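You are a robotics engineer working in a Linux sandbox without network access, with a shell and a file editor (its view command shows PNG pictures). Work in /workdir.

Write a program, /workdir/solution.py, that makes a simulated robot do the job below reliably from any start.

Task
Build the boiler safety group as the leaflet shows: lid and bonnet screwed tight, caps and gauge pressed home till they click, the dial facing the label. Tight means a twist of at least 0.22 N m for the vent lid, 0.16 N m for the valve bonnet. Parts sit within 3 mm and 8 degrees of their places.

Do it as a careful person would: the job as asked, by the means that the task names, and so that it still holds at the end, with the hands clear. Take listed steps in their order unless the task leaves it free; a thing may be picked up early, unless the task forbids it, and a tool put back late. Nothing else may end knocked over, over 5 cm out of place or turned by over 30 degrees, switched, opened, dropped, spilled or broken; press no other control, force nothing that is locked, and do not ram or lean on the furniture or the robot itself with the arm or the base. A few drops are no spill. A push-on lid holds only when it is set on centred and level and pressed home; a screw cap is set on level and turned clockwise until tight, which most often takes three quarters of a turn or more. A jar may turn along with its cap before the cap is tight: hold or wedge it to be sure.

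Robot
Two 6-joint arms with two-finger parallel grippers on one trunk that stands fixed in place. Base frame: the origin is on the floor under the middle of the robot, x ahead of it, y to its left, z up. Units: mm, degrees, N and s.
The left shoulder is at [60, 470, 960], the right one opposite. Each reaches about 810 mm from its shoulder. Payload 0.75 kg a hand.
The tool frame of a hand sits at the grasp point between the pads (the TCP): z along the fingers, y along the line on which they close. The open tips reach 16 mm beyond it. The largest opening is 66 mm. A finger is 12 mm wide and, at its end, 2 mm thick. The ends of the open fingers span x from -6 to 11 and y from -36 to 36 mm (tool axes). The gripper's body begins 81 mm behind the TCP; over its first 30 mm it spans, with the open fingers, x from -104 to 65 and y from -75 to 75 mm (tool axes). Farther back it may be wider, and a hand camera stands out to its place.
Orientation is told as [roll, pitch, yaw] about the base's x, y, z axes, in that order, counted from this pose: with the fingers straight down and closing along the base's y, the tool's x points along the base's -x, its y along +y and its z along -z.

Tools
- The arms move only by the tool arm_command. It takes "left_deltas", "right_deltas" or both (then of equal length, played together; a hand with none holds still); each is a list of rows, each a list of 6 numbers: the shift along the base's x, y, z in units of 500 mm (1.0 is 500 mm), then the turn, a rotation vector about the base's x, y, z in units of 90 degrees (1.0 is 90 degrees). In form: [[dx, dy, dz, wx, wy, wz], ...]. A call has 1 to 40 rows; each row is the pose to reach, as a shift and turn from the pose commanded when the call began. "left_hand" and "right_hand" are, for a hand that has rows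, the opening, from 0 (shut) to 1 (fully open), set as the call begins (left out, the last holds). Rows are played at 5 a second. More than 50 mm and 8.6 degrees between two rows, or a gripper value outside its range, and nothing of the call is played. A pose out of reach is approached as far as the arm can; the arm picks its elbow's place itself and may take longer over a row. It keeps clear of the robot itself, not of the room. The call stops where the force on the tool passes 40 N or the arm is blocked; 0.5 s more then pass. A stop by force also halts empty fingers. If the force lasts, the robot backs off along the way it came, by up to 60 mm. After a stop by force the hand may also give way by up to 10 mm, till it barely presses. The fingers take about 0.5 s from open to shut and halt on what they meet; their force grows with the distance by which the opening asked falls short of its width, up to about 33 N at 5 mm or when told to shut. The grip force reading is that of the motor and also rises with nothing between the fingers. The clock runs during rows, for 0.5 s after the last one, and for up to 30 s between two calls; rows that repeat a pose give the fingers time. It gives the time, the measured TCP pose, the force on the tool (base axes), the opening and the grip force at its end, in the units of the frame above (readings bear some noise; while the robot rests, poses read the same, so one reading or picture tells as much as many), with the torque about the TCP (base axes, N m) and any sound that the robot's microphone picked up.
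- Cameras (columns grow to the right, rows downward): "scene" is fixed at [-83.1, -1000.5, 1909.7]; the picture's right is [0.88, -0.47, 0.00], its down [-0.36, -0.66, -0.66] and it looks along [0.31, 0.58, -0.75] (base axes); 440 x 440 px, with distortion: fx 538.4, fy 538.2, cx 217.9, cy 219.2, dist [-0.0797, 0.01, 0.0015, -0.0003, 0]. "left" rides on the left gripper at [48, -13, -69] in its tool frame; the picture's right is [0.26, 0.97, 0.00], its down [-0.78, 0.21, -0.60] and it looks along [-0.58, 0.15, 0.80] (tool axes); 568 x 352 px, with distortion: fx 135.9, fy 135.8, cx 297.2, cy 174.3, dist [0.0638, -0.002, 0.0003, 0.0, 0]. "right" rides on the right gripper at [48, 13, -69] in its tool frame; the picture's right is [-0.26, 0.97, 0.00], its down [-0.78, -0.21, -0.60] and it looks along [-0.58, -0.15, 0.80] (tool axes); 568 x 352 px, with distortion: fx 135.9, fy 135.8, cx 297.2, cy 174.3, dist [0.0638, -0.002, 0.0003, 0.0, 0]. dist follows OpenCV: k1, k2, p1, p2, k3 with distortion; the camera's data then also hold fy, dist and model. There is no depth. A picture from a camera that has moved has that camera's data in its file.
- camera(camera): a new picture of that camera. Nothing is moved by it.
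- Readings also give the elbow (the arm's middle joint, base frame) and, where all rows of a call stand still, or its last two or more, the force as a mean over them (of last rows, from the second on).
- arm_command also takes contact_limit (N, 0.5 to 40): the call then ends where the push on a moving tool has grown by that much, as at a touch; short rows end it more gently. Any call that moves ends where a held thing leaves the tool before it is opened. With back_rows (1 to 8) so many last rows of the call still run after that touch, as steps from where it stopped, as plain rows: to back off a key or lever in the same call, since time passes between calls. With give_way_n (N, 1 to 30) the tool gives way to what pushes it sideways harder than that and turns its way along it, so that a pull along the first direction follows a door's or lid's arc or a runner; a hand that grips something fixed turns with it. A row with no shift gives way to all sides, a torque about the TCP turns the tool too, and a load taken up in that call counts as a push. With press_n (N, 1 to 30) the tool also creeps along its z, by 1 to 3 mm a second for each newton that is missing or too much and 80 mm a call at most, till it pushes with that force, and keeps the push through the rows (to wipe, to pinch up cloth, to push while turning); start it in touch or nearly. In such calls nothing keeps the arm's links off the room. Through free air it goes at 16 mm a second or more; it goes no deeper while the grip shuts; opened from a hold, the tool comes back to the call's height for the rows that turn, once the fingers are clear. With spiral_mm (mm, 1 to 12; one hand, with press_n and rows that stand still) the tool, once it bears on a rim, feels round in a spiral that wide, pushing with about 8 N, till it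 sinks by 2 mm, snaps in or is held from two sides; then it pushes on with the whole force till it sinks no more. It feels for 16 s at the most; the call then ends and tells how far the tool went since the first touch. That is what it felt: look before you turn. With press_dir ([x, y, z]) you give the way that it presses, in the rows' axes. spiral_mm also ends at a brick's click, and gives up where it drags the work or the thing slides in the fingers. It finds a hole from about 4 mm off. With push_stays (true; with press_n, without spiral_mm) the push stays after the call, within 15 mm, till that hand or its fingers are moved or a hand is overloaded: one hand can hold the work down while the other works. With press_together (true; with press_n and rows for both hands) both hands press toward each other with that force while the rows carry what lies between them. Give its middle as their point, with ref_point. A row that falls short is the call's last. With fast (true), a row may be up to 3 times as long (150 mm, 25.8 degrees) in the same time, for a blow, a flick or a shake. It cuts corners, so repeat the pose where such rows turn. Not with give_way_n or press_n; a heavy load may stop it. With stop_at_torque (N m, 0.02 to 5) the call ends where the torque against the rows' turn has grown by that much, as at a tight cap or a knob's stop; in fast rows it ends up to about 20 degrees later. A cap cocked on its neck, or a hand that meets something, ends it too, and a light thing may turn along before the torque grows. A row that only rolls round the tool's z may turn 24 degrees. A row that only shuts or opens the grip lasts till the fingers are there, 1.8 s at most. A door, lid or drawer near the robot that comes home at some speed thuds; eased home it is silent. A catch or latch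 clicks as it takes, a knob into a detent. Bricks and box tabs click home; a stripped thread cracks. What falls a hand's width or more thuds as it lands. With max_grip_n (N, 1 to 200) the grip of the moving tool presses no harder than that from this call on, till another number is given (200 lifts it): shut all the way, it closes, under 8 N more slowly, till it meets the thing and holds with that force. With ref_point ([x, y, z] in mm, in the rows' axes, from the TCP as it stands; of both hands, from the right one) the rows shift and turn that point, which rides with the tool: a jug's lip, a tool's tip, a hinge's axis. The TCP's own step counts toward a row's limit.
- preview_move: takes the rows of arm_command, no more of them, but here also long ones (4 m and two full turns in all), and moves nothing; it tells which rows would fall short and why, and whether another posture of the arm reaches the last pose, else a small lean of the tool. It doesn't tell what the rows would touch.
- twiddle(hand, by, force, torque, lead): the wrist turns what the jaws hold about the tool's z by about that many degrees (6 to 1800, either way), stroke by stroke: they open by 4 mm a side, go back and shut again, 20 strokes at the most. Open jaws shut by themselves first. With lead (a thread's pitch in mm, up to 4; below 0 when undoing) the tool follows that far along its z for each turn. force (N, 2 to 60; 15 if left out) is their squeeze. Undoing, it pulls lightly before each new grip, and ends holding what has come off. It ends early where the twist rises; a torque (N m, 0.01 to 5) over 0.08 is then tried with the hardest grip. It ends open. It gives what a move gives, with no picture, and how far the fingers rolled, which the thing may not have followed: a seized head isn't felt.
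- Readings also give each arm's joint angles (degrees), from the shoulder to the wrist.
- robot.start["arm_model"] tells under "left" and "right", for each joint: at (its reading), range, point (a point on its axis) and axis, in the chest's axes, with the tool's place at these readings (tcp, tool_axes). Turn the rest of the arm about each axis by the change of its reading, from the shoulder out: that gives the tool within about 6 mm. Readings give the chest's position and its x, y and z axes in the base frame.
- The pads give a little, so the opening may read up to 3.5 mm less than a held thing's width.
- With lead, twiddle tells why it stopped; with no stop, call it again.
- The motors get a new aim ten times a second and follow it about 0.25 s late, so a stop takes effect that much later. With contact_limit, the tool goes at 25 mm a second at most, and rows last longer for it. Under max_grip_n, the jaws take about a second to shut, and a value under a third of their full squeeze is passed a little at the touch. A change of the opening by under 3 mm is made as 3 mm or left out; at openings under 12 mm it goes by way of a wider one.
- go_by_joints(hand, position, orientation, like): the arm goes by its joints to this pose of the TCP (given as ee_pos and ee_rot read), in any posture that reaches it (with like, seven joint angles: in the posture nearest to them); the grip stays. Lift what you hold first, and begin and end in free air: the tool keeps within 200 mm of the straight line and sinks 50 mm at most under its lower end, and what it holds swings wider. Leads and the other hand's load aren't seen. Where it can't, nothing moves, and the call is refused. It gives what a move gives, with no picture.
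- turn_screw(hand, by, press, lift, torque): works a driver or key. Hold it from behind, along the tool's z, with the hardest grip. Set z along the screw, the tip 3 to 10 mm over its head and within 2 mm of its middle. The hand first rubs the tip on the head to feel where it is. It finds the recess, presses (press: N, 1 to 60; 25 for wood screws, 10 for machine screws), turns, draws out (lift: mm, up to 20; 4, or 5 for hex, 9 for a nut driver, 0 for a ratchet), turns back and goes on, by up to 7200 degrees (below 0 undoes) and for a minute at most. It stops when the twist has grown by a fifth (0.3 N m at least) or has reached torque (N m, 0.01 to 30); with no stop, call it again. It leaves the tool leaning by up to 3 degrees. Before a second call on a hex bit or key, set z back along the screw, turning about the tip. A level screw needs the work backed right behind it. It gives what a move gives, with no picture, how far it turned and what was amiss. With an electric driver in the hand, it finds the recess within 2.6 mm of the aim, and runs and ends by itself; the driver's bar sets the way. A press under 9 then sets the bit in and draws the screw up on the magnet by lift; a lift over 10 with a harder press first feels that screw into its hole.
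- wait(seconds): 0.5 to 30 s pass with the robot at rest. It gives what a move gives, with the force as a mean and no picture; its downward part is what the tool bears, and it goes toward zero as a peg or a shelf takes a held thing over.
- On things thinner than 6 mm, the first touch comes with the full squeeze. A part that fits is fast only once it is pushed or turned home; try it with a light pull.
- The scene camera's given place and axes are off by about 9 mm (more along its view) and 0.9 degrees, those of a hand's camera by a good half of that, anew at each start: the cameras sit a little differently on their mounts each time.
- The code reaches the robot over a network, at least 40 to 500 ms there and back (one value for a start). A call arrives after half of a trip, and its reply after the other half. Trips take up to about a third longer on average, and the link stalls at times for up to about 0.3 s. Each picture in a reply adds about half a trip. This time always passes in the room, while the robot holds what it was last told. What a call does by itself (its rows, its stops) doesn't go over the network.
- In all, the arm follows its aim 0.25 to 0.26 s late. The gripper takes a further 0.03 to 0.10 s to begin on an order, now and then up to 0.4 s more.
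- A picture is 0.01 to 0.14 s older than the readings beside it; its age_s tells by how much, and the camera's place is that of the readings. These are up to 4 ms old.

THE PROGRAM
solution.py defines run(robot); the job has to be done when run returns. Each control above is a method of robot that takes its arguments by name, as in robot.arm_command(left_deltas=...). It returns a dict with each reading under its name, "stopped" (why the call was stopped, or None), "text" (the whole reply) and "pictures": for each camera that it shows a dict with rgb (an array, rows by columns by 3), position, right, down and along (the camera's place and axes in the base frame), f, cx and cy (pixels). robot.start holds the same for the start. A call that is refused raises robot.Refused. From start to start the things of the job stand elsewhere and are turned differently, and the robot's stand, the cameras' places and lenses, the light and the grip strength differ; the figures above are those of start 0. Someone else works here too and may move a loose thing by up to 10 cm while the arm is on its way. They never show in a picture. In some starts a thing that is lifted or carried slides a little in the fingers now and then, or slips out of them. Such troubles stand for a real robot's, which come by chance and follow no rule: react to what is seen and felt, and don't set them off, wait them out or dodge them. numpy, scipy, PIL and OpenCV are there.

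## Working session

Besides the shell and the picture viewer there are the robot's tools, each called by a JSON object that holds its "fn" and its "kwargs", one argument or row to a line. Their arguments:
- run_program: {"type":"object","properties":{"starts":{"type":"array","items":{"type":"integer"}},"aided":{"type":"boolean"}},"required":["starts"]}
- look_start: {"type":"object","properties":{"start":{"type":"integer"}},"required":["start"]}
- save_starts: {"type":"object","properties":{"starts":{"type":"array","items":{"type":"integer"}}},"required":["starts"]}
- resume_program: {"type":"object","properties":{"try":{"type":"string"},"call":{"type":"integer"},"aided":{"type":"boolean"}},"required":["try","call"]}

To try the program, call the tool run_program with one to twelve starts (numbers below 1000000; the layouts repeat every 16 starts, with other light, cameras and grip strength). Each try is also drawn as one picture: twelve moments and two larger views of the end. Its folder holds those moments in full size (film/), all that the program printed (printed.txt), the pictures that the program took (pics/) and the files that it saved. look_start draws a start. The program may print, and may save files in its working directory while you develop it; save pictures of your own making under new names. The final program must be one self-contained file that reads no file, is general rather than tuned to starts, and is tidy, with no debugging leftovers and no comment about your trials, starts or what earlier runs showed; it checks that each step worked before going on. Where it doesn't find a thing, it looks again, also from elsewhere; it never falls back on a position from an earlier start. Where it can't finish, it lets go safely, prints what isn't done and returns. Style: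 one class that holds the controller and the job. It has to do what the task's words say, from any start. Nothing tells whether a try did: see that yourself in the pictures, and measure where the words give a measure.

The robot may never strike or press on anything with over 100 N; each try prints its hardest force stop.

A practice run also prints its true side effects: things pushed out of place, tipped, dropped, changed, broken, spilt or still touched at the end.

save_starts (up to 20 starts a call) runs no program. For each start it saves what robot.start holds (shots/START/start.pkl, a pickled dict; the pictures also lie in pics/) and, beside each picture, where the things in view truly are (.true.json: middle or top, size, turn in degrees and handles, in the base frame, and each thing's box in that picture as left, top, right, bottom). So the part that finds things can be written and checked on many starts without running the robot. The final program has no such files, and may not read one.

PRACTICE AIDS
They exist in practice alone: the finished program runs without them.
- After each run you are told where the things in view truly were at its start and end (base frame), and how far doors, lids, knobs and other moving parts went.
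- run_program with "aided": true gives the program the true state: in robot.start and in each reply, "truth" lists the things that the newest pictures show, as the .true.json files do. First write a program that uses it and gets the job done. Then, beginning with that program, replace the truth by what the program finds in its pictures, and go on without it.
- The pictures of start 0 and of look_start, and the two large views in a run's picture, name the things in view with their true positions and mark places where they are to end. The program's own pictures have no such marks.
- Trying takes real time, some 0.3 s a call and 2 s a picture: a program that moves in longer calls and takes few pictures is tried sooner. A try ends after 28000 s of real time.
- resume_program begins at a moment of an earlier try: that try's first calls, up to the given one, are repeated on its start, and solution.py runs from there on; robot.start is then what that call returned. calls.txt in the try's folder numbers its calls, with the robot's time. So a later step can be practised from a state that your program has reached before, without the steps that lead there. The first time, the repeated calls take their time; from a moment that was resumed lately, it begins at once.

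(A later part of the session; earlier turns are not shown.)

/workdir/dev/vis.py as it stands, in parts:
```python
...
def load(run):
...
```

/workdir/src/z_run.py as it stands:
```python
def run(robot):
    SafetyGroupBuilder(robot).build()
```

{"fn": "run_program", "kwargs": {
  "starts": [228,230,231,232,233,234,235,236,240,241,242,243]
}}

```text
start 228: the program ran to its end; ended at 1110 s after 573 calls; force stops 0; side effects: none; picture: runs/060_start228/film.png
truly, at the start (base frame, mm): float middle [354.0, 27.0, 756.0], turned -65.0 degrees; fibre washer middle [433.0, 310.0, 741.0], turned -90.0 degrees; valve spindle middle [506.0, -151.0, 762.0], turned -158.0 degrees; spring middle [376.0, 122.0, 749.0], turned -143.0 degrees; spring collar middle [329.0, -109.0, 725.0], turned -61.0 degrees; vent lid middle [569.0, 351.0, 748.0], turned -124.0 degrees; vent cap middle [452.0, 380.0, 739.0], turned 88.0 degrees; valve bonnet middle [636.0, -103.0, 750.0], turned -169.0 degrees; valve cap middle [409.0, -327.0, 741.0], turned 90.0 degrees; pressure gauge middle [577.0, 75.0, 744.0], turned -114.0 degrees; safety group stand middle [473.0, 20.0, 782.0], turned -90.0 degrees; safety group kit board middle [503.0, 20.0, 735.0], turned -90.0 degrees
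truly, at the end (base frame, mm): vent lid middle [473.0, 95.0, 839.0], turned 99.0 degrees; vent cap middle [473.0, 95.0, 853.0], turned -152.0 degrees; valve bonnet middle [473.0, -55.0, 836.0], turned 168.0 degrees; valve cap middle [473.0, -55.0, 862.0], turned 21.0 degrees; pressure gauge middle [473.0, 20.0, 828.0], turned -88.0 degrees; red thermometer middle [598.0, 596.0, 743.0], turned -90.0 degrees; air vent middle [660.0, 524.0, 762.0], turned -90.0 degrees; square parts block middle [629.0, 560.0, 733.0], turned -90.0 degrees; air vent middle [660.0, 596.0, 762.0], turned -90.0 degrees
The safety group is built.

start 230: the program ran to its end; ended at 1352 s after 676 calls; force stops 0; side effects: none; picture: runs/060_start230/film.png
truly, at the start (base frame, mm): float middle [376.0, 27.0, 744.0], turned -47.0 degrees; fibre washer middle [483.0, 210.0, 741.0], turned -90.0 degrees; valve spindle middle [516.0, -351.0, 762.0], turned 10.0 degrees; spring middle [423.0, -246.0, 749.0], turned 51.0 degrees; spring collar middle [406.0, -150.0, 736.0], turned -78.0 degrees; vent lid middle [635.0, 269.0, 748.0], turned 62.0 degrees; vent cap middle [443.0, 117.0, 739.0], turned -164.0 degrees; valve bonnet middle [687.0, -105.0, 750.0], turned -9.0 degrees; valve cap middle [460.0, -350.0, 741.0], turned 89.0 degrees; pressure gauge middle [678.0, 190.0, 744.0], turned -154.0 degrees; safety group stand middle [523.0, -80.0, 782.0], turned -90.0 degrees; safety group kit board middle [553.0, -80.0, 735.0], turned -90.0 degrees
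truly, at the end (base frame, mm): fibre washer middle [522.0, -4.0, 821.0], turned -169.0 degrees; vent lid middle [521.0, -4.0, 839.0], turned -32.0 degrees; vent cap middle [521.0, -4.0, 853.0], turned 136.0 degrees; valve bonnet middle [523.0, -154.0, 836.0], turned -109.0 degrees; valve cap middle [523.0, -154.0, 862.0], turned -21.0 degrees; pressure gauge middle [522.0, -79.0, 828.0], turned -86.0 degrees; blue thermometer middle [648.0, 424.0, 743.0], turned -90.0 degrees; square parts block middle [679.0, 460.0, 733.0], turned -90.0 degrees
Trouble: the pressure gauge has slid in the fingers.
The safety group is built.

start 231: the program ran to its end; ended at 1266 s after 646 calls; force stops 0; side effects: none; picture: runs/060_start231/film.png
truly, at the start (base frame, mm): float middle [602.0, 237.0, 756.0], turned 55.0 degrees; fibre washer middle [483.0, 260.0, 741.0], turned -90.0 degrees; valve spindle middle [556.0, -252.0, 762.0], turned 146.0 degrees; spring middle [414.0, 87.0, 749.0], turned 8.0 degrees; spring collar middle [465.0, -219.0, 736.0], turned -156.0 degrees; vent lid middle [637.0, 58.0, 748.0], turned 99.0 degrees; vent cap middle [567.0, 337.0, 739.0], turned -160.0 degrees; valve bonnet middle [669.0, -168.0, 750.0], turned -85.0 degrees; valve cap middle [420.0, -109.0, 741.0], turned -37.0 degrees; pressure gauge middle [631.0, -82.0, 744.0], turned -95.0 degrees; safety group stand middle [523.0, -30.0, 782.0], turned -90.0 degrees; safety group kit board middle [553.0, -30.0, 735.0], turned -90.0 degrees
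truly, at the end (base frame, mm): fibre washer middle [523.0, 45.0, 821.0], turned 26.0 degrees; vent lid middle [524.0, 44.0, 839.0], turned 64.0 degrees; vent cap middle [524.0, 44.0, 853.0], turned -88.0 degrees; valve bonnet middle [524.0, -106.0, 836.0], turned -138.0 degrees; valve cap middle [524.0, -106.0, 862.0], turned 93.0 degrees; pressure gauge middle [524.0, -31.0, 828.0], turned -92.0 degrees; blue thermometer middle [648.0, 474.0, 743.0], turned -90.0 degrees; red thermometer middle [648.0, 546.0, 743.0], turned -90.0 degrees; blue valve cap middle [633.0, 615.0, 735.0], turned -90.0 degrees
Trouble: the fibre washer slipped out of the fingers.
Trouble: the spring collar is no longer where it was.
The safety group is built.

start 232: the program ran to its end; ended at 1236 s after 563 calls; force stops 0; side effects: none; picture: runs/060_start232/film.png
truly, at the start (base frame, mm): float middle [470.0, 536.0, 737.0], turned 2.0 degrees; fibre washer middle [433.0, 410.0, 741.0], turned -90.0 degrees; valve spindle middle [342.0, -6.0, 750.0], turned 66.0 degrees; spring middle [459.0, -100.0, 749.0], turned 149.0 degrees; spring collar middle [525.0, -25.0, 736.0], turned 82.0 degrees; vent lid middle [573.0, 451.0, 748.0], turned -153.0 degrees; vent cap middle [366.0, 299.0, 739.0], turned 10.0 degrees; valve bonnet middle [687.0, -211.0, 738.0], turned 15.0 degrees; valve cap middle [378.0, -223.0, 741.0], turned -14.0 degrees; pressure gauge middle [584.0, 285.0, 768.0], turned 165.0 degrees; safety group stand middle [473.0, 120.0, 782.0], turned -90.0 degrees; safety group kit board middle [503.0, 120.0, 735.0], turned -90.0 degrees; blue thermometer middle [598.0, 624.0, 743.0], turned -90.0 degrees
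truly, at the end (base frame, mm): fibre washer middle [472.0, 194.0, 821.0], turned 148.0 degrees; vent lid middle [471.0, 194.0, 839.0], turned -56.0 degrees; vent cap middle [471.0, 194.0, 853.0], turned -2.0 degrees; valve bonnet middle [465.0, 44.0, 836.0], turned 69.0 degrees; valve cap middle [465.0, 44.0, 862.0], turned 124.0 degrees; pressure gauge middle [468.0, 119.0, 828.0], turned -94.0 degrees; blue thermometer middle [598.0, 624.0, 743.0], turned -90.0 degrees; safety group stand middle [468.0, 119.0, 782.0], turned -92.0 degrees
The safety group is built.

start 233: the program ran to its end; ended at 1152 s after 595 calls; force stops 0; side effects: none; picture: runs/060_start233/film.png
truly, at the start (base frame, mm): float middle [483.0, 223.0, 756.0], turned 17.0 degrees; fibre washer middle [383.0, 360.0, 741.0], turned -90.0 degrees; valve spindle middle [420.0, -116.0, 762.0], turned 45.0 degrees; spring middle [343.0, -254.0, 749.0], turned 1.0 degrees; spring collar middle [360.0, -161.0, 736.0], turned -87.0 degrees; vent lid middle [548.0, 431.0, 748.0], turned 59.0 degrees; vent cap middle [333.0, 181.0, 739.0], turned -108.0 degrees; valve bonnet middle [535.0, -125.0, 750.0], turned -172.0 degrees; valve cap middle [430.0, -266.0, 741.0], turned 38.0 degrees; pressure gauge middle [623.0, 309.0, 738.0], turned -2.0 degrees; safety group stand middle [423.0, 70.0, 782.0], turned -90.0 degrees; safety group kit board middle [453.0, 70.0, 735.0], turned -90.0 degrees
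truly, at the end (base frame, mm): vent lid middle [424.0, 145.0, 839.0], turned -146.0 degrees; valve bonnet middle [425.0, -5.0, 836.0], turned -110.0 degrees; valve cap middle [425.0, -5.0, 862.0], turned -162.0 degrees; pressure gauge middle [425.0, 70.0, 828.0], turned -89.0 degrees; blue thermometer middle [548.0, 574.0, 743.0], turned -90.0 degrees; air vent middle [610.0, 574.0, 762.0], turned -90.0 degrees; square parts block middle [579.0, 610.0, 733.0], turned -90.0 degrees
Trouble: the valve spindle does not sit right.
Trouble: the spring does not sit right.
The safety group is built.

start 234: the program ran to its end; ended at 1332 s after 596 calls; force stops 0; side effects: none; picture: runs/060_start234/film.png
truly, at the start (base frame, mm): float middle [548.0, 402.0, 756.0], turned 89.0 degrees; fibre washer middle [483.0, 410.0, 741.0], turned -90.0 degrees; valve spindle middle [437.0, 126.0, 762.0], turned 69.0 degrees; spring middle [539.0, -139.0, 749.0], turned 121.0 degrees; spring collar middle [543.0, -275.0, 725.0], turned -88.0 degrees; vent lid middle [664.0, 245.0, 748.0], turned -169.0 degrees; vent cap middle [404.0, 398.0, 739.0], turned 65.0 degrees; valve bonnet middle [692.0, 102.0, 749.0], turned 179.0 degrees; valve cap middle [527.0, -49.0, 741.0], turned 99.0 degrees; pressure gauge middle [690.0, 179.0, 744.0], turned 68.0 degrees; safety group stand middle [523.0, 120.0, 782.0], turned -90.0 degrees; safety group kit board middle [553.0, 120.0, 735.0], turned -90.0 degrees
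truly, at the end (base frame, mm): vent lid middle [521.0, 195.0, 839.0], turned 77.0 degrees; valve bonnet middle [512.0, 45.0, 836.0], turned 160.0 degrees; valve cap middle [512.0, 45.0, 862.0], turned 65.0 degrees; pressure gauge middle [517.0, 120.0, 828.0], turned -91.0 degrees; safety group stand middle [516.0, 120.0, 782.0], turned -94.0 degrees
Trouble: the fingers missed the valve bonnet.
The safety group is built.

start 235: the program ran to its end; ended at 1381 s after 604 calls; force stops 0; side effects: none; picture: runs/060_start235/film.png
truly, at the start (base frame, mm): float middle [473.0, 259.0, 756.0], turned 105.0 degrees; fibre washer middle [533.0, 310.0, 741.0], turned -90.0 degrees; valve spindle middle [458.0, -281.0, 762.0], turned 94.0 degrees; spring middle [644.0, -341.0, 749.0], turned 52.0 degrees; spring collar middle [488.0, -79.0, 736.0], turned 59.0 degrees; vent lid middle [691.0, 344.0, 748.0], turned -55.0 degrees; vent cap middle [619.0, 303.0, 739.0], turned 126.0 degrees; valve bonnet middle [705.0, -204.0, 750.0], turned -11.0 degrees; valve cap middle [434.0, -153.0, 729.0], turned -60.0 degrees; pressure gauge middle [719.0, 210.0, 768.0], turned 59.0 degrees; safety group stand middle [573.0, 20.0, 782.0], turned -90.0 degrees; safety group kit board middle [603.0, 20.0, 735.0], turned -90.0 degrees
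truly, at the end (base frame, mm): vent lid middle [575.0, 94.0, 839.0], turned -97.0 degrees; vent cap middle [575.0, 94.0, 853.0], turned 156.0 degrees; valve bonnet middle [573.0, -56.0, 836.0], turned -129.0 degrees; valve cap middle [573.0, -56.0, 862.0], turned 160.0 degrees; pressure gauge middle [575.0, 19.0, 828.0], turned -88.0 degrees
The safety group is built.

start 236: the program ran to its end; ended at 1302 s after 715 calls; force stops 0; side effects: none; picture: runs/060_start236/film.png
truly, at the start (base frame, mm): float middle [423.0, 174.0, 744.0], turned -105.0 degrees; fibre washer middle [533.0, 310.0, 741.0], turned -90.0 degrees; valve spindle middle [465.0, -45.0, 762.0], turned 125.0 degrees; spring middle [596.0, -360.0, 737.0], turned -121.0 degrees; spring collar middle [439.0, 38.0, 725.0], turned 90.0 degrees; vent lid middle [672.0, 288.0, 748.0], turned 96.0 degrees; vent cap middle [462.0, 262.0, 739.0], turned 104.0 degrees; valve bonnet middle [734.0, -231.0, 750.0], turned 48.0 degrees; valve cap middle [537.0, -302.0, 741.0], turned 136.0 degrees; pressure gauge middle [687.0, 156.0, 744.0], turned 26.0 degrees; safety group stand middle [573.0, 20.0, 782.0], turned -90.0 degrees; safety group kit board middle [603.0, 20.0, 735.0], turned -90.0 degrees
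truly, at the end (base frame, mm): vent lid middle [574.0, 92.0, 839.0], turned 72.0 degrees; vent cap middle [574.0, 92.0, 853.0], turned 45.0 degrees; valve bonnet middle [572.0, -58.0, 836.0], turned -161.0 degrees; valve cap middle [572.0, -58.0, 862.0], turned -95.0 degrees; pressure gauge middle [573.0, 17.0, 828.0], turned -89.0 degrees
Trouble: the fibre washer does not sit right.
Trouble: the fingers missed the fibre washer.
Trouble: the vent cap is no longer where it was.
The safety group is built.

start 240: the program ran to its end; ended at 1220 s after 577 calls; force stops 0; side effects: none; picture: runs/060_start240/film.png
truly, at the start (base frame, mm): float middle [370.0, 66.0, 756.0], turned -63.0 degrees; fibre washer middle [433.0, 260.0, 741.0], turned -90.0 degrees; valve spindle middle [487.0, -189.0, 762.0], turned 68.0 degrees; spring middle [509.0, -363.0, 749.0], turned -57.0 degrees; spring collar middle [449.0, -236.0, 736.0], turned -134.0 degrees; vent lid middle [577.0, 312.0, 748.0], turned -179.0 degrees; vent cap middle [489.0, 331.0, 739.0], turned 165.0 degrees; valve bonnet middle [621.0, -197.0, 750.0], turned 157.0 degrees; valve cap middle [361.0, -185.0, 741.0], turned -112.0 degrees; pressure gauge middle [638.0, -95.0, 744.0], turned 93.0 degrees; safety group stand middle [473.0, -30.0, 782.0], turned -90.0 degrees; safety group kit board middle [503.0, -30.0, 735.0], turned -90.0 degrees; blue thermometer middle [598.0, 474.0, 743.0], turned -90.0 degrees
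truly, at the end (base frame, mm): fibre washer middle [473.0, 46.0, 821.0], turned 28.0 degrees; vent lid middle [472.0, 46.0, 839.0], turned -11.0 degrees; vent cap middle [472.0, 46.0, 853.0], turned -96.0 degrees; valve bonnet middle [473.0, -104.0, 836.0], turned -130.0 degrees; valve cap middle [473.0, -104.0, 862.0], turned -12.0 degrees; pressure gauge middle [473.0, -29.0, 828.0], turned -94.0 degrees; blue thermometer middle [598.0, 474.0, 743.0], turned -90.0 degrees; red thermometer middle [598.0, 546.0, 743.0], turned -90.0 degrees; air vent middle [660.0, 474.0, 762.0], turned -90.0 degrees; square parts block middle [629.0, 510.0, 733.0], turned -90.0 degrees; blue valve cap middle [583.0, 615.0, 735.0], turned -90.0 degrees; air vent middle [660.0, 546.0, 762.0], turned -90.0 degrees; blue valve cap middle [583.0, 680.0, 735.0], turned -90.0 degrees
The safety group is built.

start 241: the program ran to its end; ended at 1305 s after 692 calls; force stops 1, the hardest at 40 N; side effects: none; picture: runs/060_start241/film.png
truly, at the start (base frame, mm): float middle [386.0, 137.0, 744.0], turned 156.0 degrees; fibre washer middle [483.0, 260.0, 741.0], turned -90.0 degrees; valve spindle middle [385.0, -152.0, 750.0], turned 61.0 degrees; spring middle [594.0, -265.0, 749.0], turned -88.0 degrees; spring collar middle [408.0, -106.0, 736.0], turned -147.0 degrees; vent lid middle [677.0, 247.0, 748.0], turned 136.0 degrees; vent cap middle [583.0, 351.0, 727.0], turned 59.0 degrees; valve bonnet middle [661.0, -132.0, 750.0], turned -75.0 degrees; valve cap middle [466.0, -272.0, 741.0], turned 38.0 degrees; pressure gauge middle [675.0, 147.0, 744.0], turned 121.0 degrees; safety group stand middle [523.0, -30.0, 782.0], turned -90.0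 degrees; safety group kit board middle [553.0, -30.0, 735.0], turned -90.0 degrees
truly, at the end (base frame, mm): fibre washer middle [521.0, 41.0, 821.0], turned 40.0 degrees; vent lid middle [521.0, 41.0, 839.0], turned 72.0 degrees; vent cap middle [521.0, 41.0, 853.0], turned 108.0 degrees; valve bonnet middle [518.0, -109.0, 836.0], turned -126.0 degrees; valve cap middle [518.0, -109.0, 862.0], turned -94.0 degrees; pressure gauge middle [520.0, -34.0, 828.0], turned -88.0 degrees; blue thermometer middle [648.0, 474.0, 743.0], turned -90.0 degrees; red thermometer middle [648.0, 546.0, 743.0], turned -90.0 degrees; blue valve cap middle [633.0, 615.0, 735.0], turned -90.0 degrees
Trouble: the pressure gauge slipped out of the fingers.
The safety group is built.

start 242: the program ran to its end; ended at 1085 s after 579 calls; force stops 0; side effects: none; picture: runs/060_start242/film.png
truly, at the start (base frame, mm): float middle [505.0, 334.0, 756.0], turned 1.0 degrees; fibre washer middle [433.0, 410.0, 741.0], turned -90.0 degrees; valve spindle middle [427.0, -198.0, 762.0], turned 26.0 degrees; spring middle [443.0, -142.0, 749.0], turned -80.0 degrees; spring collar middle [377.0, -203.0, 736.0], turned 88.0 degrees; vent lid middle [579.0, 375.0, 748.0], turned 12.0 degrees; vent cap middle [550.0, 254.0, 739.0], turned 164.0 degrees; valve bonnet middle [590.0, -43.0, 750.0], turned -126.0 degrees; valve cap middle [354.0, -142.0, 741.0], turned 59.0 degrees; pressure gauge middle [621.0, 451.0, 744.0], turned -178.0 degrees; safety group stand middle [473.0, 120.0, 782.0], turned -90.0 degrees; safety group kit board middle [503.0, 120.0, 735.0], turned -90.0 degrees
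truly, at the end (base frame, mm): vent lid middle [471.0, 195.0, 839.0], turned 124.0 degrees; vent cap middle [471.0, 195.0, 853.0], turned 162.0 degrees; valve bonnet middle [473.0, 45.0, 836.0], turned -31.0 degrees; valve cap middle [473.0, 45.0, 862.0], turned -161.0 degrees; pressure gauge middle [472.0, 120.0, 828.0], turned -89.0 degrees; blue thermometer middle [598.0, 624.0, 743.0], turned -90.0 degrees; safety group stand middle [472.0, 120.0, 782.0], turned -89.0 degrees
The safety group is built.

start 243: the program ran to its end; ended at 1247 s after 602 calls; force stops 0; side effects: none; picture: runs/060_start243/film.png
truly, at the start (base frame, mm): float middle [498.0, 466.0, 744.0], turned -93.0 degrees; fibre washer middle [383.0, 360.0, 741.0], turned -90.0 degrees; valve spindle middle [344.0, -176.0, 762.0], turned -107.0 degrees; spring middle [348.0, -13.0, 749.0], turned -90.0 degrees; spring collar middle [313.0, -115.0, 736.0], turned 55.0 degrees; vent lid middle [578.0, 158.0, 748.0], turned 161.0 degrees; vent cap middle [494.0, 268.0, 739.0], turned 46.0 degrees; valve bonnet middle [558.0, 54.0, 750.0], turned 93.0 degrees; valve cap middle [444.0, -173.0, 741.0], turned -72.0 degrees; pressure gauge middle [565.0, 411.0, 744.0], turned 113.0 degrees; safety group stand middle [423.0, 70.0, 782.0], turned -90.0 degrees; safety group kit board middle [453.0, 70.0, 735.0], turned -90.0 degrees
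truly, at the end (base frame, mm): fibre washer middle [421.0, 145.0, 821.0], turned -146.0 degrees; vent lid middle [422.0, 145.0, 839.0], turned 160.0 degrees; vent cap middle [422.0, 145.0, 853.0], turned 17.0 degrees; valve bonnet middle [423.0, -5.0, 836.0], turned 99.0 degrees; valve cap middle [423.0, -5.0, 862.0], turned 88.0 degrees; pressure gauge middle [423.0, 70.0, 828.0], turned -89.0 degrees; blue thermometer middle [548.0, 574.0, 743.0], turned -90.0 degrees; air vent middle [610.0, 574.0, 762.0], turned -90.0 degrees; red thermometer middle [548.0, 646.0, 743.0], turned -90.0 degrees; square parts block middle [579.0, 610.0, 733.0], turned -90.0 degrees; air vent middle [610.0, 646.0, 762.0], turned -90.0 degrees; blue valve cap middle [533.0, 715.0, 735.0], turned -90.0 degrees
Trouble: the fibre washer does not sit right.
The safety group is built.
```

View /workdir/runs/060_start233/film.png

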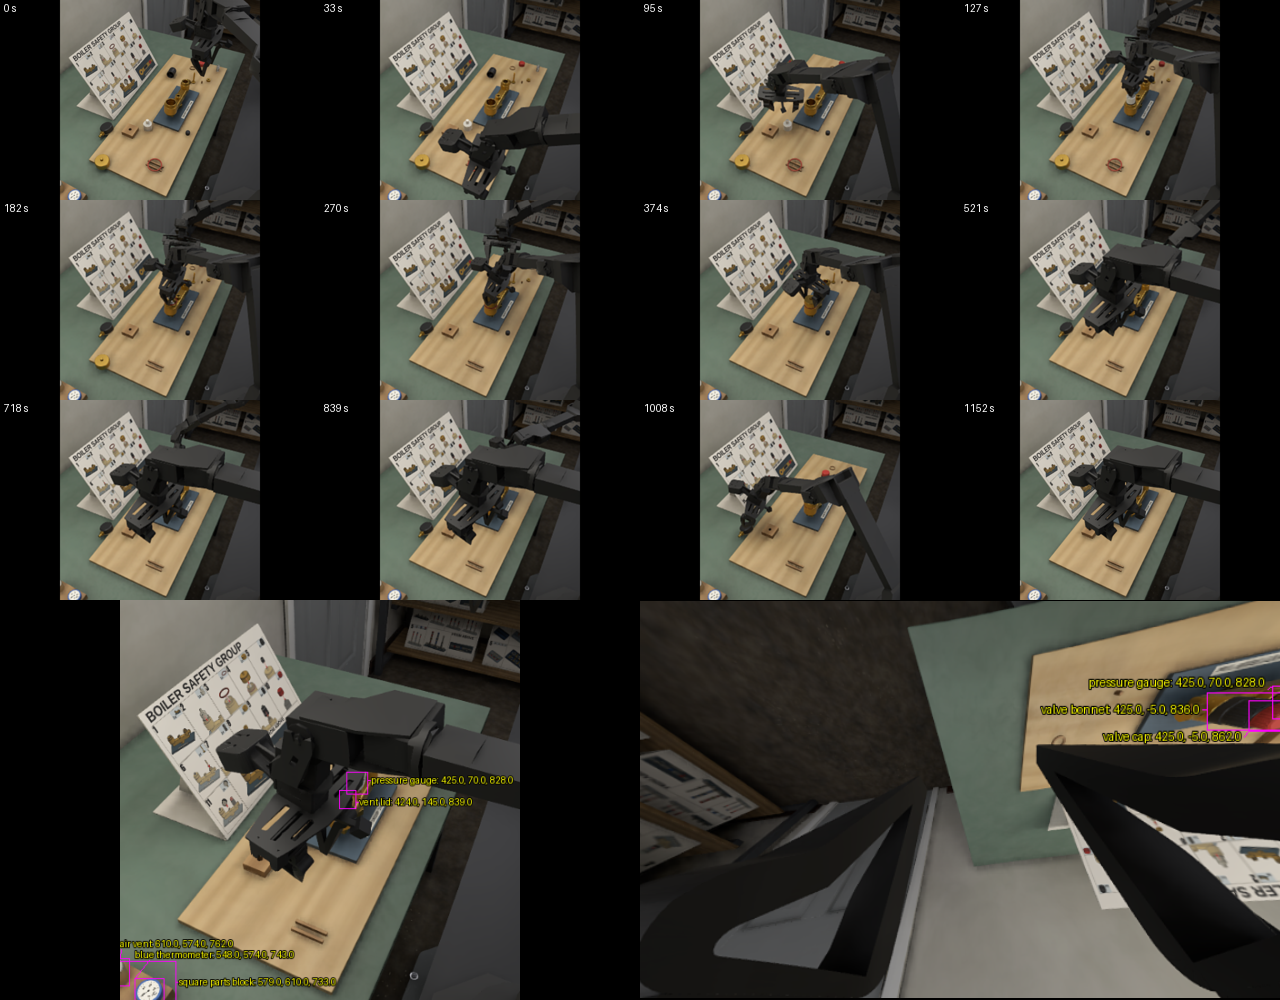

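```bash
cd /workdir/runs; ls 060_start233 060_start233/film; ls 060_start233/pics | wc -l; tail -5 060_start233/calls.txt | cut -c1-250; grep -n -i -E "snap|click|crack|thud" 060_start233/calls.txt | cut -c1-200 | head; cat ../dev/pc.py; cat ../dev/pm.py; cmp ../solution.py ../solution_060.py && echo same
```

```text
060_start233:
calls.txt
film
film.png
pics
printed.txt
solution.py

060_start233/film:
00_0s.png
01_33s.png
02_95s.png
03_127s.png
04_182s.png
05_270s.png
06_374s.png
07_521s.png
08_718s.png
09_839s.png
10_1008s.png
11_1152s.png
294
591 1143.1 s arm_command
592 1144.1 s arm_command
593 1145.8 s arm_command
594 1148.6 s arm_command
595 1152.0 s arm_command
# crops round a base-frame point from a run's pictures: RUN x y z half n1,n2..
import sys,glob,json,cv2,numpy as np
ims=[]; a=sys.argv[1:]
while a:
    run,P,half,ns=a[0],np.array(a[1].split(','),float),float(a[2]),a[3]; a=a[4:]
    for n in ns.split(','):
        for f in sorted(glob.glob(f'/workdir/runs/{run}/pics/{int(n):03d}_*.png')):
            j=json.load(open(f[:-3]+'json')); im=cv2.imread(f); e=np.array(j['position']); R=np.array([j['right'],j['down'],j['along']])
            z=P-e; z/=np.linalg.norm(z); x=np.cross(z,[0,0,1.]); x/=np.linalg.norm(x); y=np.cross(z,x); g=np.linspace(-half,half,280)
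            L=(P+g[None,:,None]*x+g[:,None,None]*y-e)@R.T; u=L[...,:2]/np.maximum(L[...,2:],1); r2=(u**2).sum(-1,keepdims=True); k=j['dist']
            px=(u*(1+k[0]*r2+k[1]*r2**2)*[j['f'],j['fy']]+[j['cx'],j['cy']]).astype(np.float32)
            c=cv2.remap(im,px,None,cv2.INTER_CUBIC); cv2.putText(c,run[-3:]+' '+f.split('/')[-1][:-4],(4,16),0,.5,(0,255,255),2); ims.append(c)
n=6; ims+=[ims[0]*0]*(-len(ims)%n); cv2.imwrite('/workdir/v/a.png',np.vstack([np.hstack(ims[i:i+n]) for i in range(0,len(ims),n)]))
import sys,glob,cv2,numpy as np
ims=[]
for a in sys.argv[1:]:
    run,ns=a.split(':')
    for n in ns.split(','):
        for f in sorted(glob.glob(f'/workdir/runs/{run}/pics/{int(n):03d}_*.png')):
            im=cv2.rotate(cv2.imread(f),cv2.ROTATE_180)[:352,:568].copy(); cv2.putText(im,run[-3:]+' '+f.split('/')[-1][:-4],(4,16),0,.55,(0,255,255),2); ims.append(im)
n=3; ims+=[ims[0]*0]*(-len(ims)%n); cv2.imwrite('/workdir/v/a.png',np.vstack([np.hstack(ims[i:i+n]) for i in range(0,len(ims),n)]))
same
```

```bash
cd /workdir/dev; args=$(python - <<'E'
import glob
S={228:(473,20),230:(523,-80),231:(523,-30),232:(468,119),233:(423,70),234:(516,120),235:(573,20),236:(573,20),240:(473,-30),241:(523,-30),242:(473,120),243:(423,70)}
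for s,(x,y) in S.items():
    ns=sorted(int(f.split('/')[-1].split('_')[0]) for f in glob.glob(f'/workdir/runs/060_start{s}/pics/*.png'))
    print(f'060_start{s} {x},{y},825 125 {ns[-2]},{ns[-1]}',end=' ')
E
); python pc.py $args
```

```text
(no output)
```

View /workdir/v/a.png

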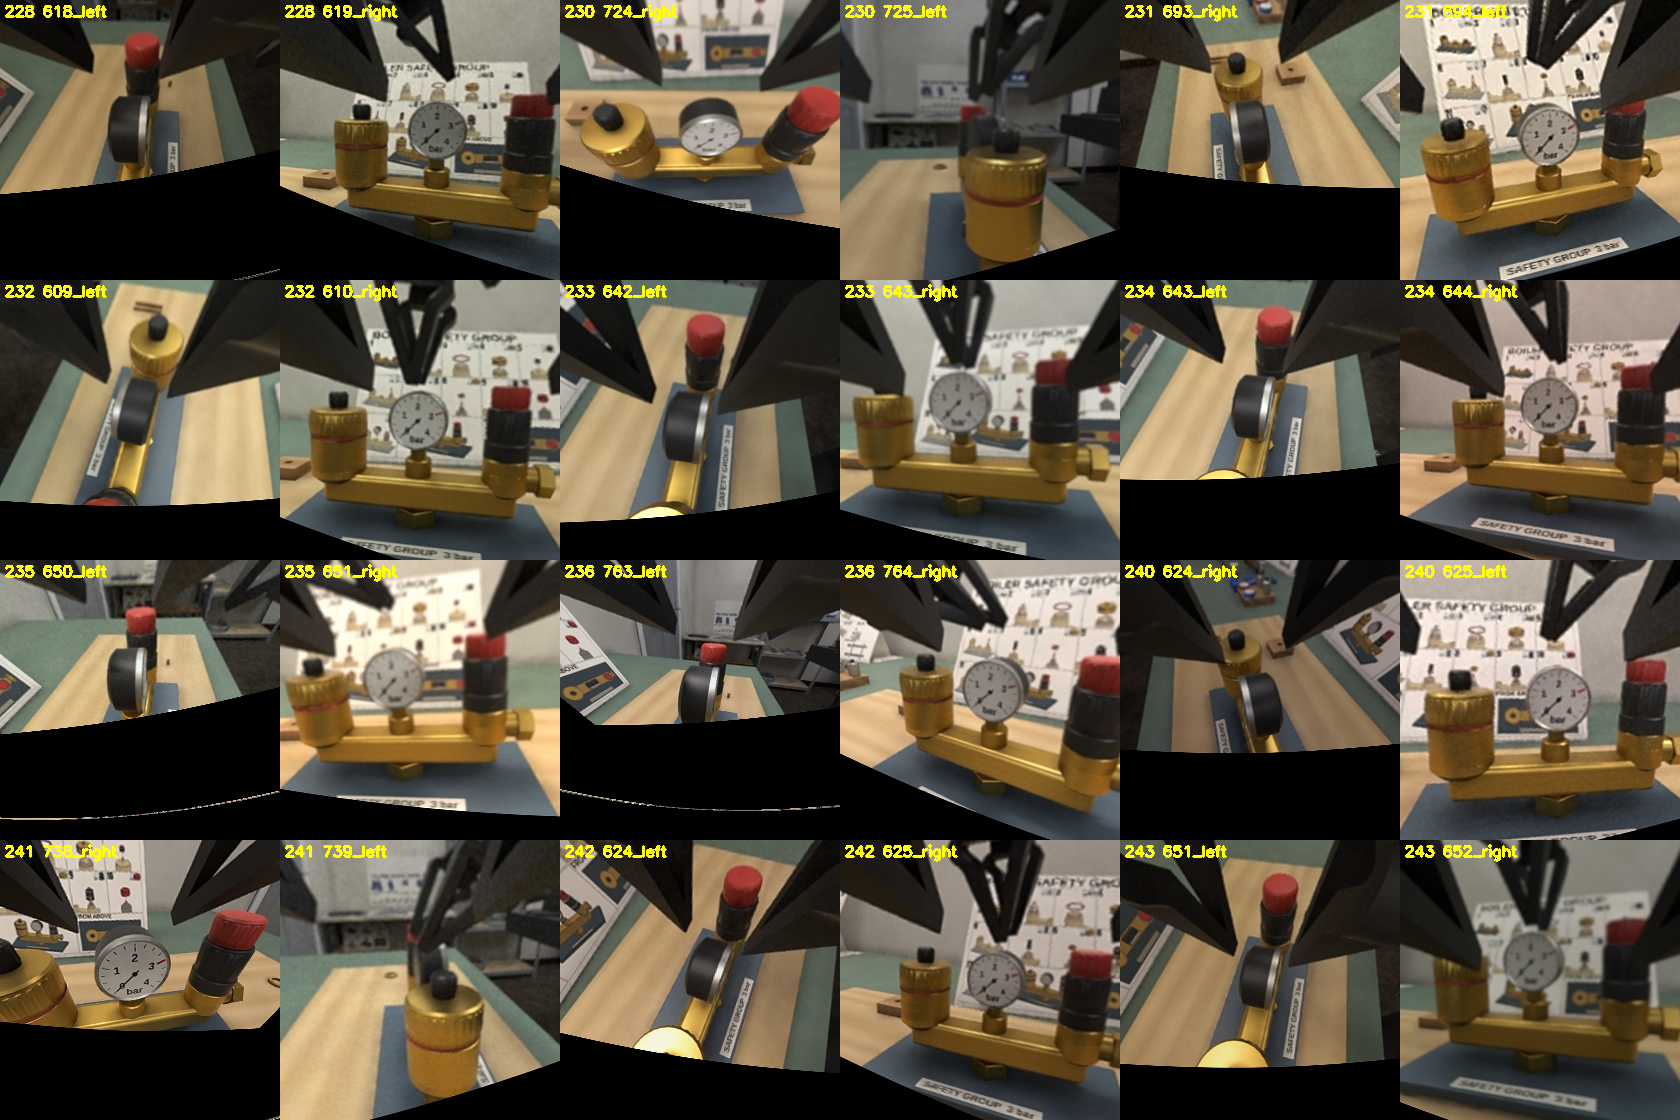

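```bash
cd /workdir/dev; cat > z32.py <<'E'
import glob,json,numpy as np,subprocess,shutil
S={228:(473,20),230:(523,-80),231:(523,-30),232:(473,120),233:(423,70),234:(523,120),235:(573,20),236:(573,20),240:(473,-30),241:(523,-30),242:(473,120),243:(423,70)}
A=[[],[],[]]
for s,(x,y) in S.items():
    r=f'060_start{s}'; ns=sorted(int(f.split('/')[-1].split('_')[0]) for f in glob.glob(f'/workdir/runs/{r}/pics/*.png') if '/000_' not in f)
    d=np.diff(ns); big=sorted(np.argsort(-d)[:2]); print(s,[(ns[k],d[k]) for k in big], sorted(d)[-4:])
    for j,(k,dy) in enumerate(zip(big,(75,-75))):
        A[j]+=[r,f'{x},{y+dy},{835 if j else 825}','60',f'{ns[k-6]},{ns[k-5]}']
    if s in (233,234):
        k=big[0]; A[2]+=[r,f'{x},{y+75},840','50',','.join(map(str,ns[k+8:k+20]))]
for j,a in enumerate(A):
    subprocess.run(['python','pc.py']+a); shutil.copy('/workdir/v/a.png',f'/workdir/v/k{j}.png')
E
python z32.py
```

```text
228 [(159, np.int64(83)), (433, np.int64(57))] [np.int64(13), np.int64(15), np.int64(57), np.int64(83)]
230 [(178, np.int64(80)), (500, np.int64(57))] [np.int64(13), np.int64(15), np.int64(57), np.int64(80)]
231 [(197, np.int64(71)), (472, np.int64(58))] [np.int64(14), np.int64(15), np.int64(58), np.int64(71)]
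232 [(192, np.int64(54)), (480, np.int64(59))] [np.int64(12), np.int64(14), np.int64(54), np.int64(59)]
233 [(174, np.int64(81)), (474, np.int64(53))] [np.int64(12), np.int64(13), np.int64(53), np.int64(81)]
234 [(172, np.int64(78)), (438, np.int64(51))] [np.int64(14), np.int64(24), np.int64(51), np.int64(78)]
235 [(169, np.int64(69)), (451, np.int64(64))] [np.int64(13), np.int64(16), np.int64(64), np.int64(69)]
236 [(195, np.int64(70)), (547, np.int64(78))] [np.int64(14), np.int64(16), np.int64(70), np.int64(78)]
240 [(168, np.int64(60)), (434, np.int64(54))] [np.int64(13), np.int64(15), np.int64(54), np.int64(60)]
241 [(201, np.int64(67)), (497, np.int64(60))] [np.int64(13), np.int64(13), np.int64(60), np.int64(67)]
242 [(162, np.int64(81)), (440, np.int64(61))] [np.int64(13), np.int64(16), np.int64(61), np.int64(81)]
243 [(212, np.int64(68)), (472, np.int64(65))] [np.int64(12), np.int64(13), np.int64(65), np.int64(68)]
```

View /workdir/v/k0.png

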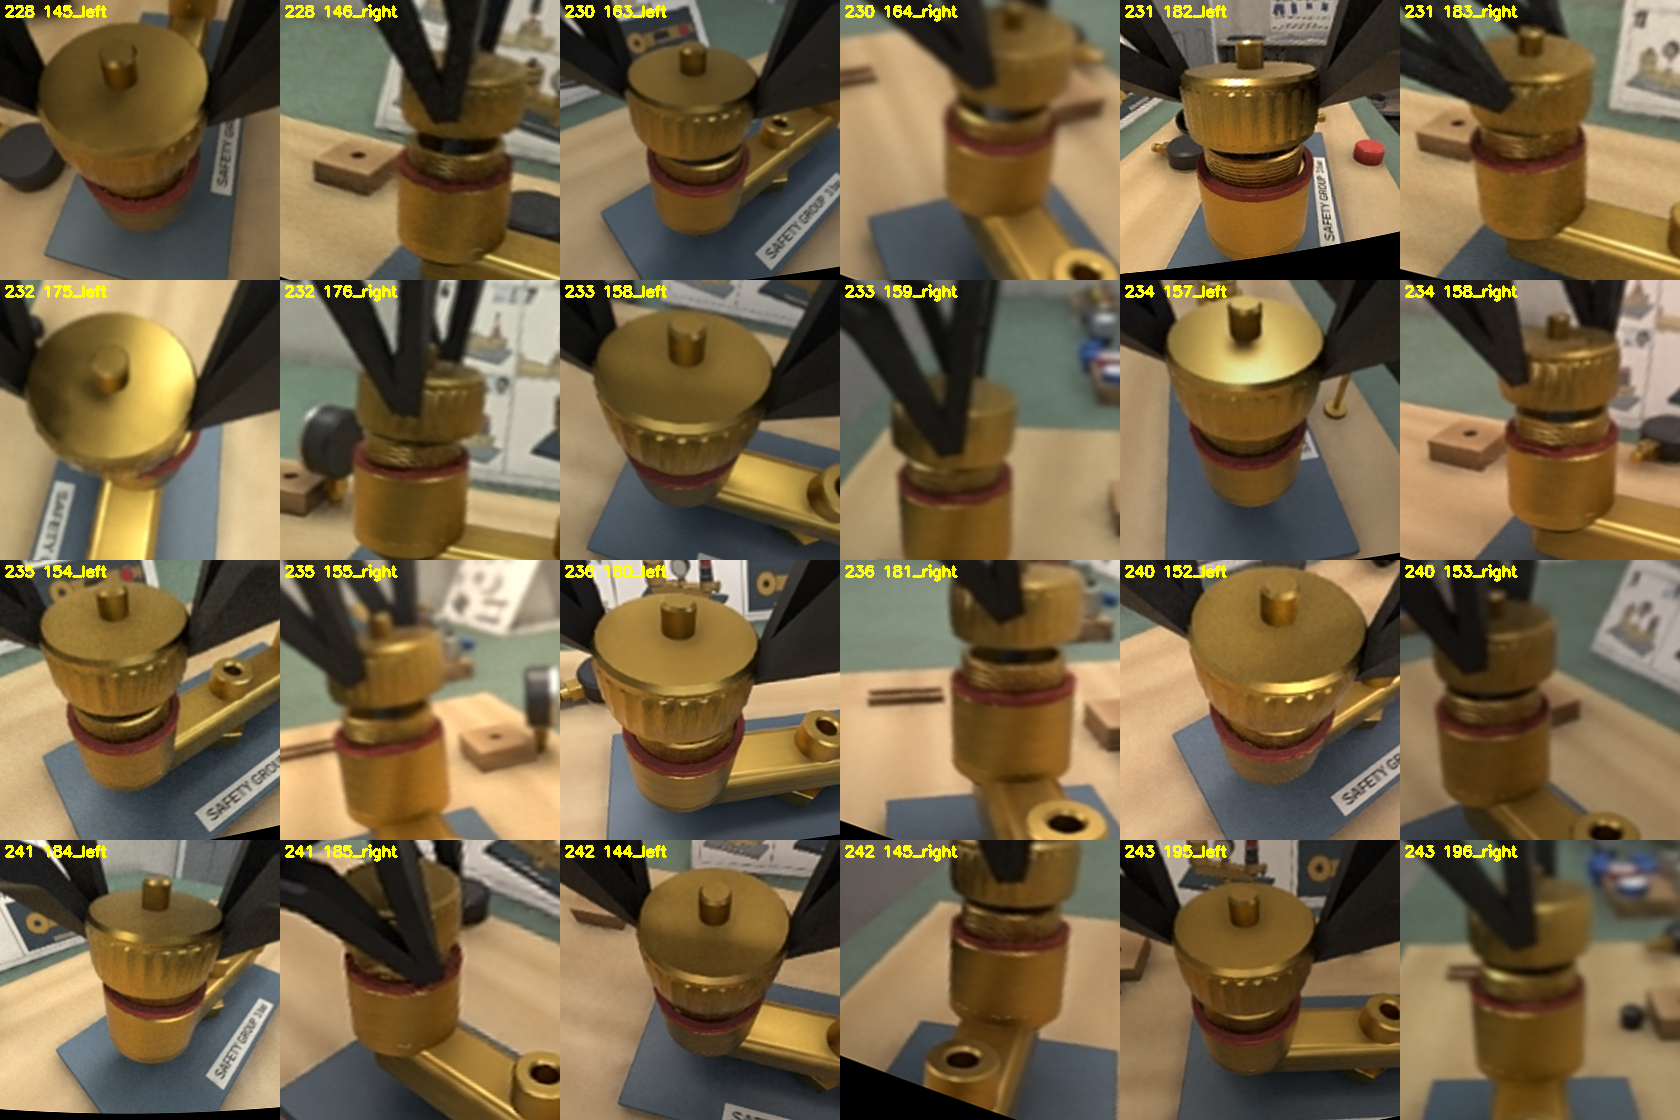

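View /workdir/v/k1.png

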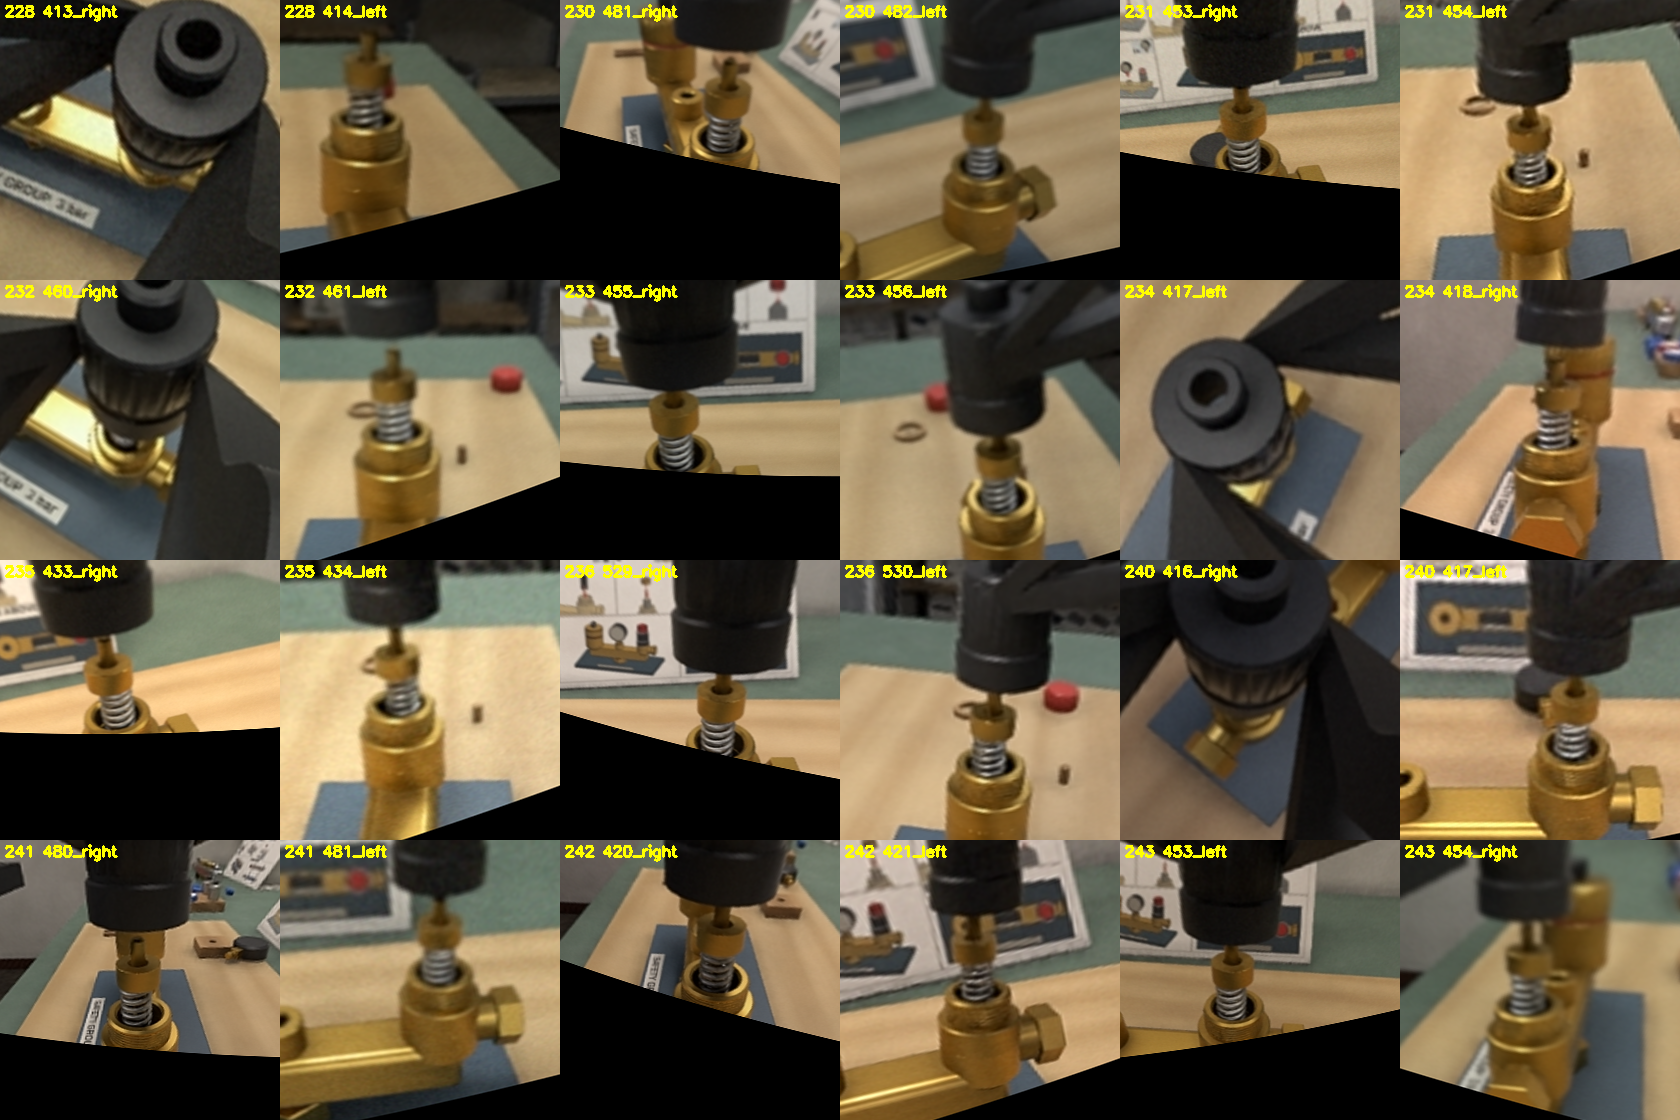

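View /workdir/v/k2.png

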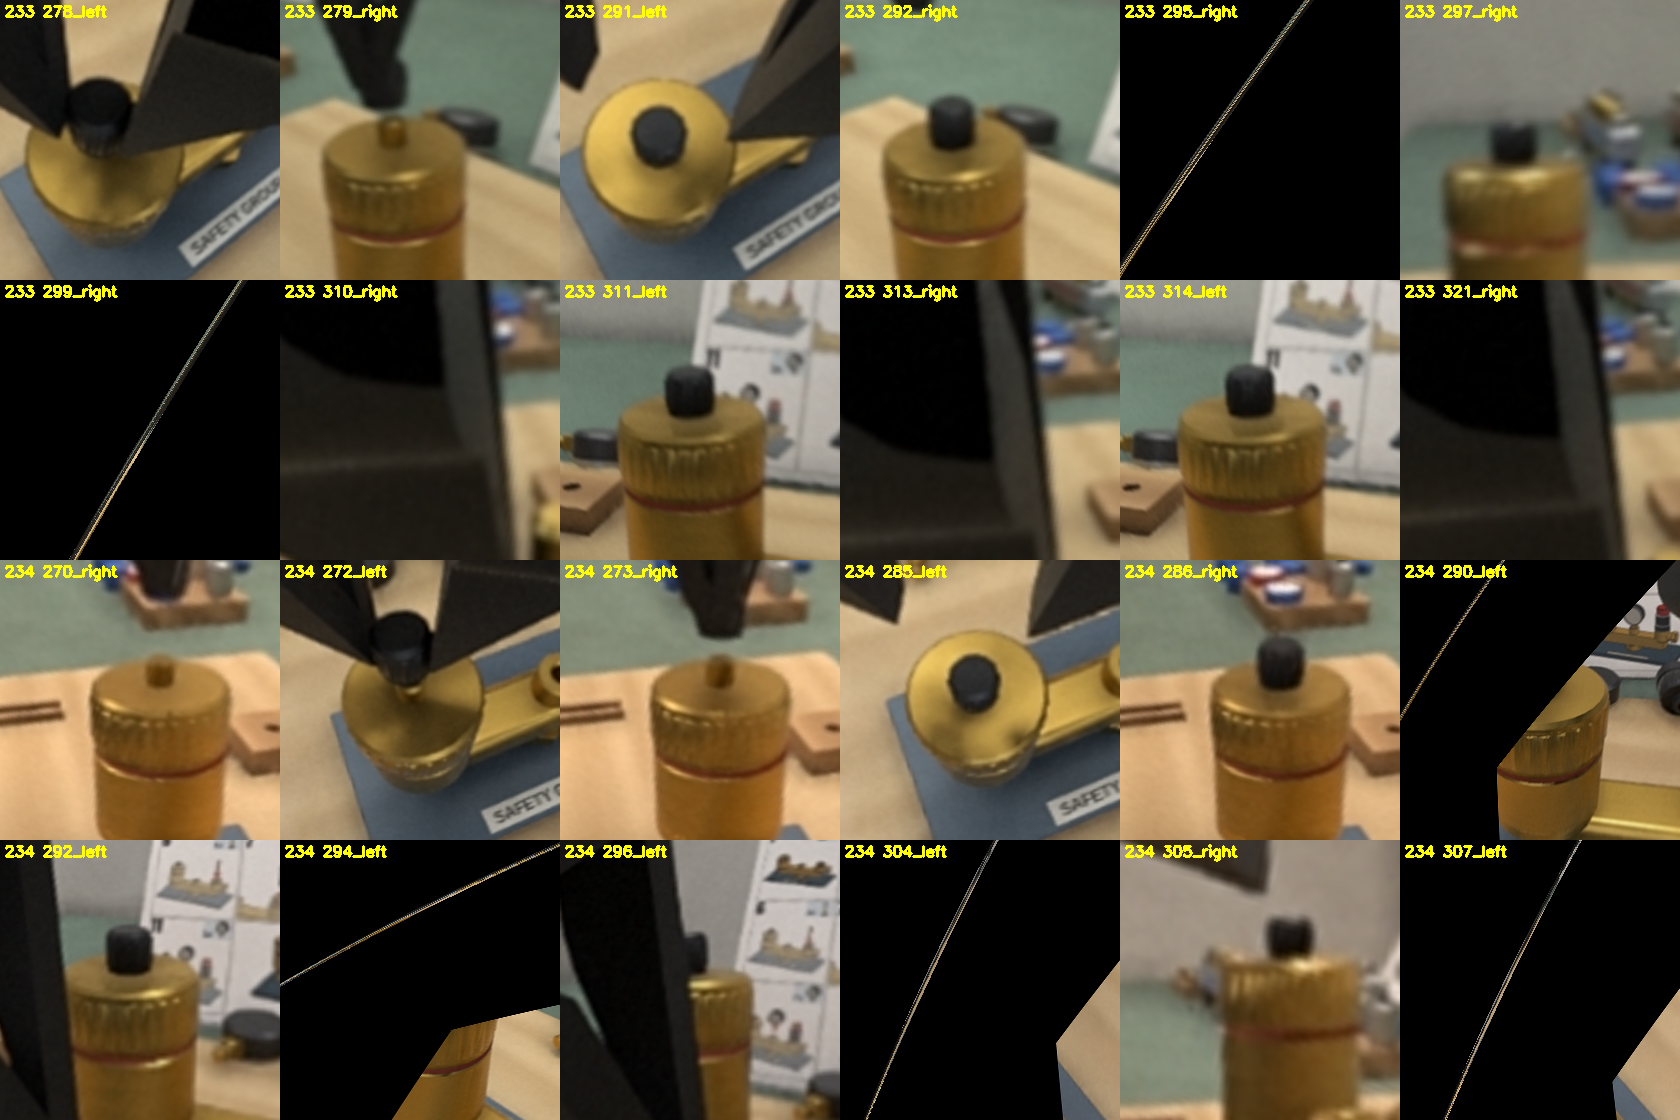

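```bash
cd /workdir/dev; cat > z33.py <<'E'
import glob,json,numpy as np,subprocess,shutil
S={228:(473,20),230:(523,-80),231:(523,-30),232:(473,120),233:(423,70),234:(523,120),235:(573,20),236:(573,20),240:(473,-30),241:(523,-30),242:(473,120),243:(423,70)}
A=[]
for s,(x,y) in S.items():
    r=f'060_start{s}'; F={int(f.split('/')[-1].split('_')[0]):f for f in glob.glob(f'/workdir/runs/{r}/pics/*.json') if '/000_' not in f}; ns=sorted(F)
    k=sorted(np.argsort(-np.diff(ns))[:2])[0]; P=np.array([x,y+75,830.])
    d=[np.linalg.norm(np.array(json.load(open(F[n]))['position'])-P) for n in ns]
    j=k-7
    while not (d[j]>200 and d[j-1]>200 or ns[j]-ns[j-1]>7 and 0): j-=1
    while not (d[j]<260 and ns[j]-ns[j-1]==1): j-=1
    A+=[r,f'{x},{y+75},825','50',f'{ns[j-1]},{ns[j]}']
subprocess.run(['python','pc.py']+A); shutil.copy('/workdir/v/a.png','/workdir/v/k0.png')
E
python z33.py; cd ../runs; grep -v -E "arm_command$|camera$" 060_start241/calls.txt | head; ls 060_start241/pics/*.png | sed 's/.*\///;s/.png//' | tail -64 | tr '\n' ' '
```

```text
642 1223.5 s wait
450_left 457_right 458_left 461_right 463_right 465_right 477_right 478_left 480_right 481_left 489_right 490_left 493_right 494_left 497_right 557_right 559_right 561_right 564_right 566_right 574_right 575_left 577_right 578_left 582_right 583_left 594_right 595_left 598_left 601_left 603_left 605_left 614_left 620_left 622_left 625_left 634_left 635_right 637_left 638_right 645_left 646_right 657_right 659_right 662_right 671_right 672_left 674_right 675_left 682_right 683_left 691_right 692_left 702_right 704_right 706_right 714_right 715_left 717_right 718_left 724_right 725_left 738_right 739_left 
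```

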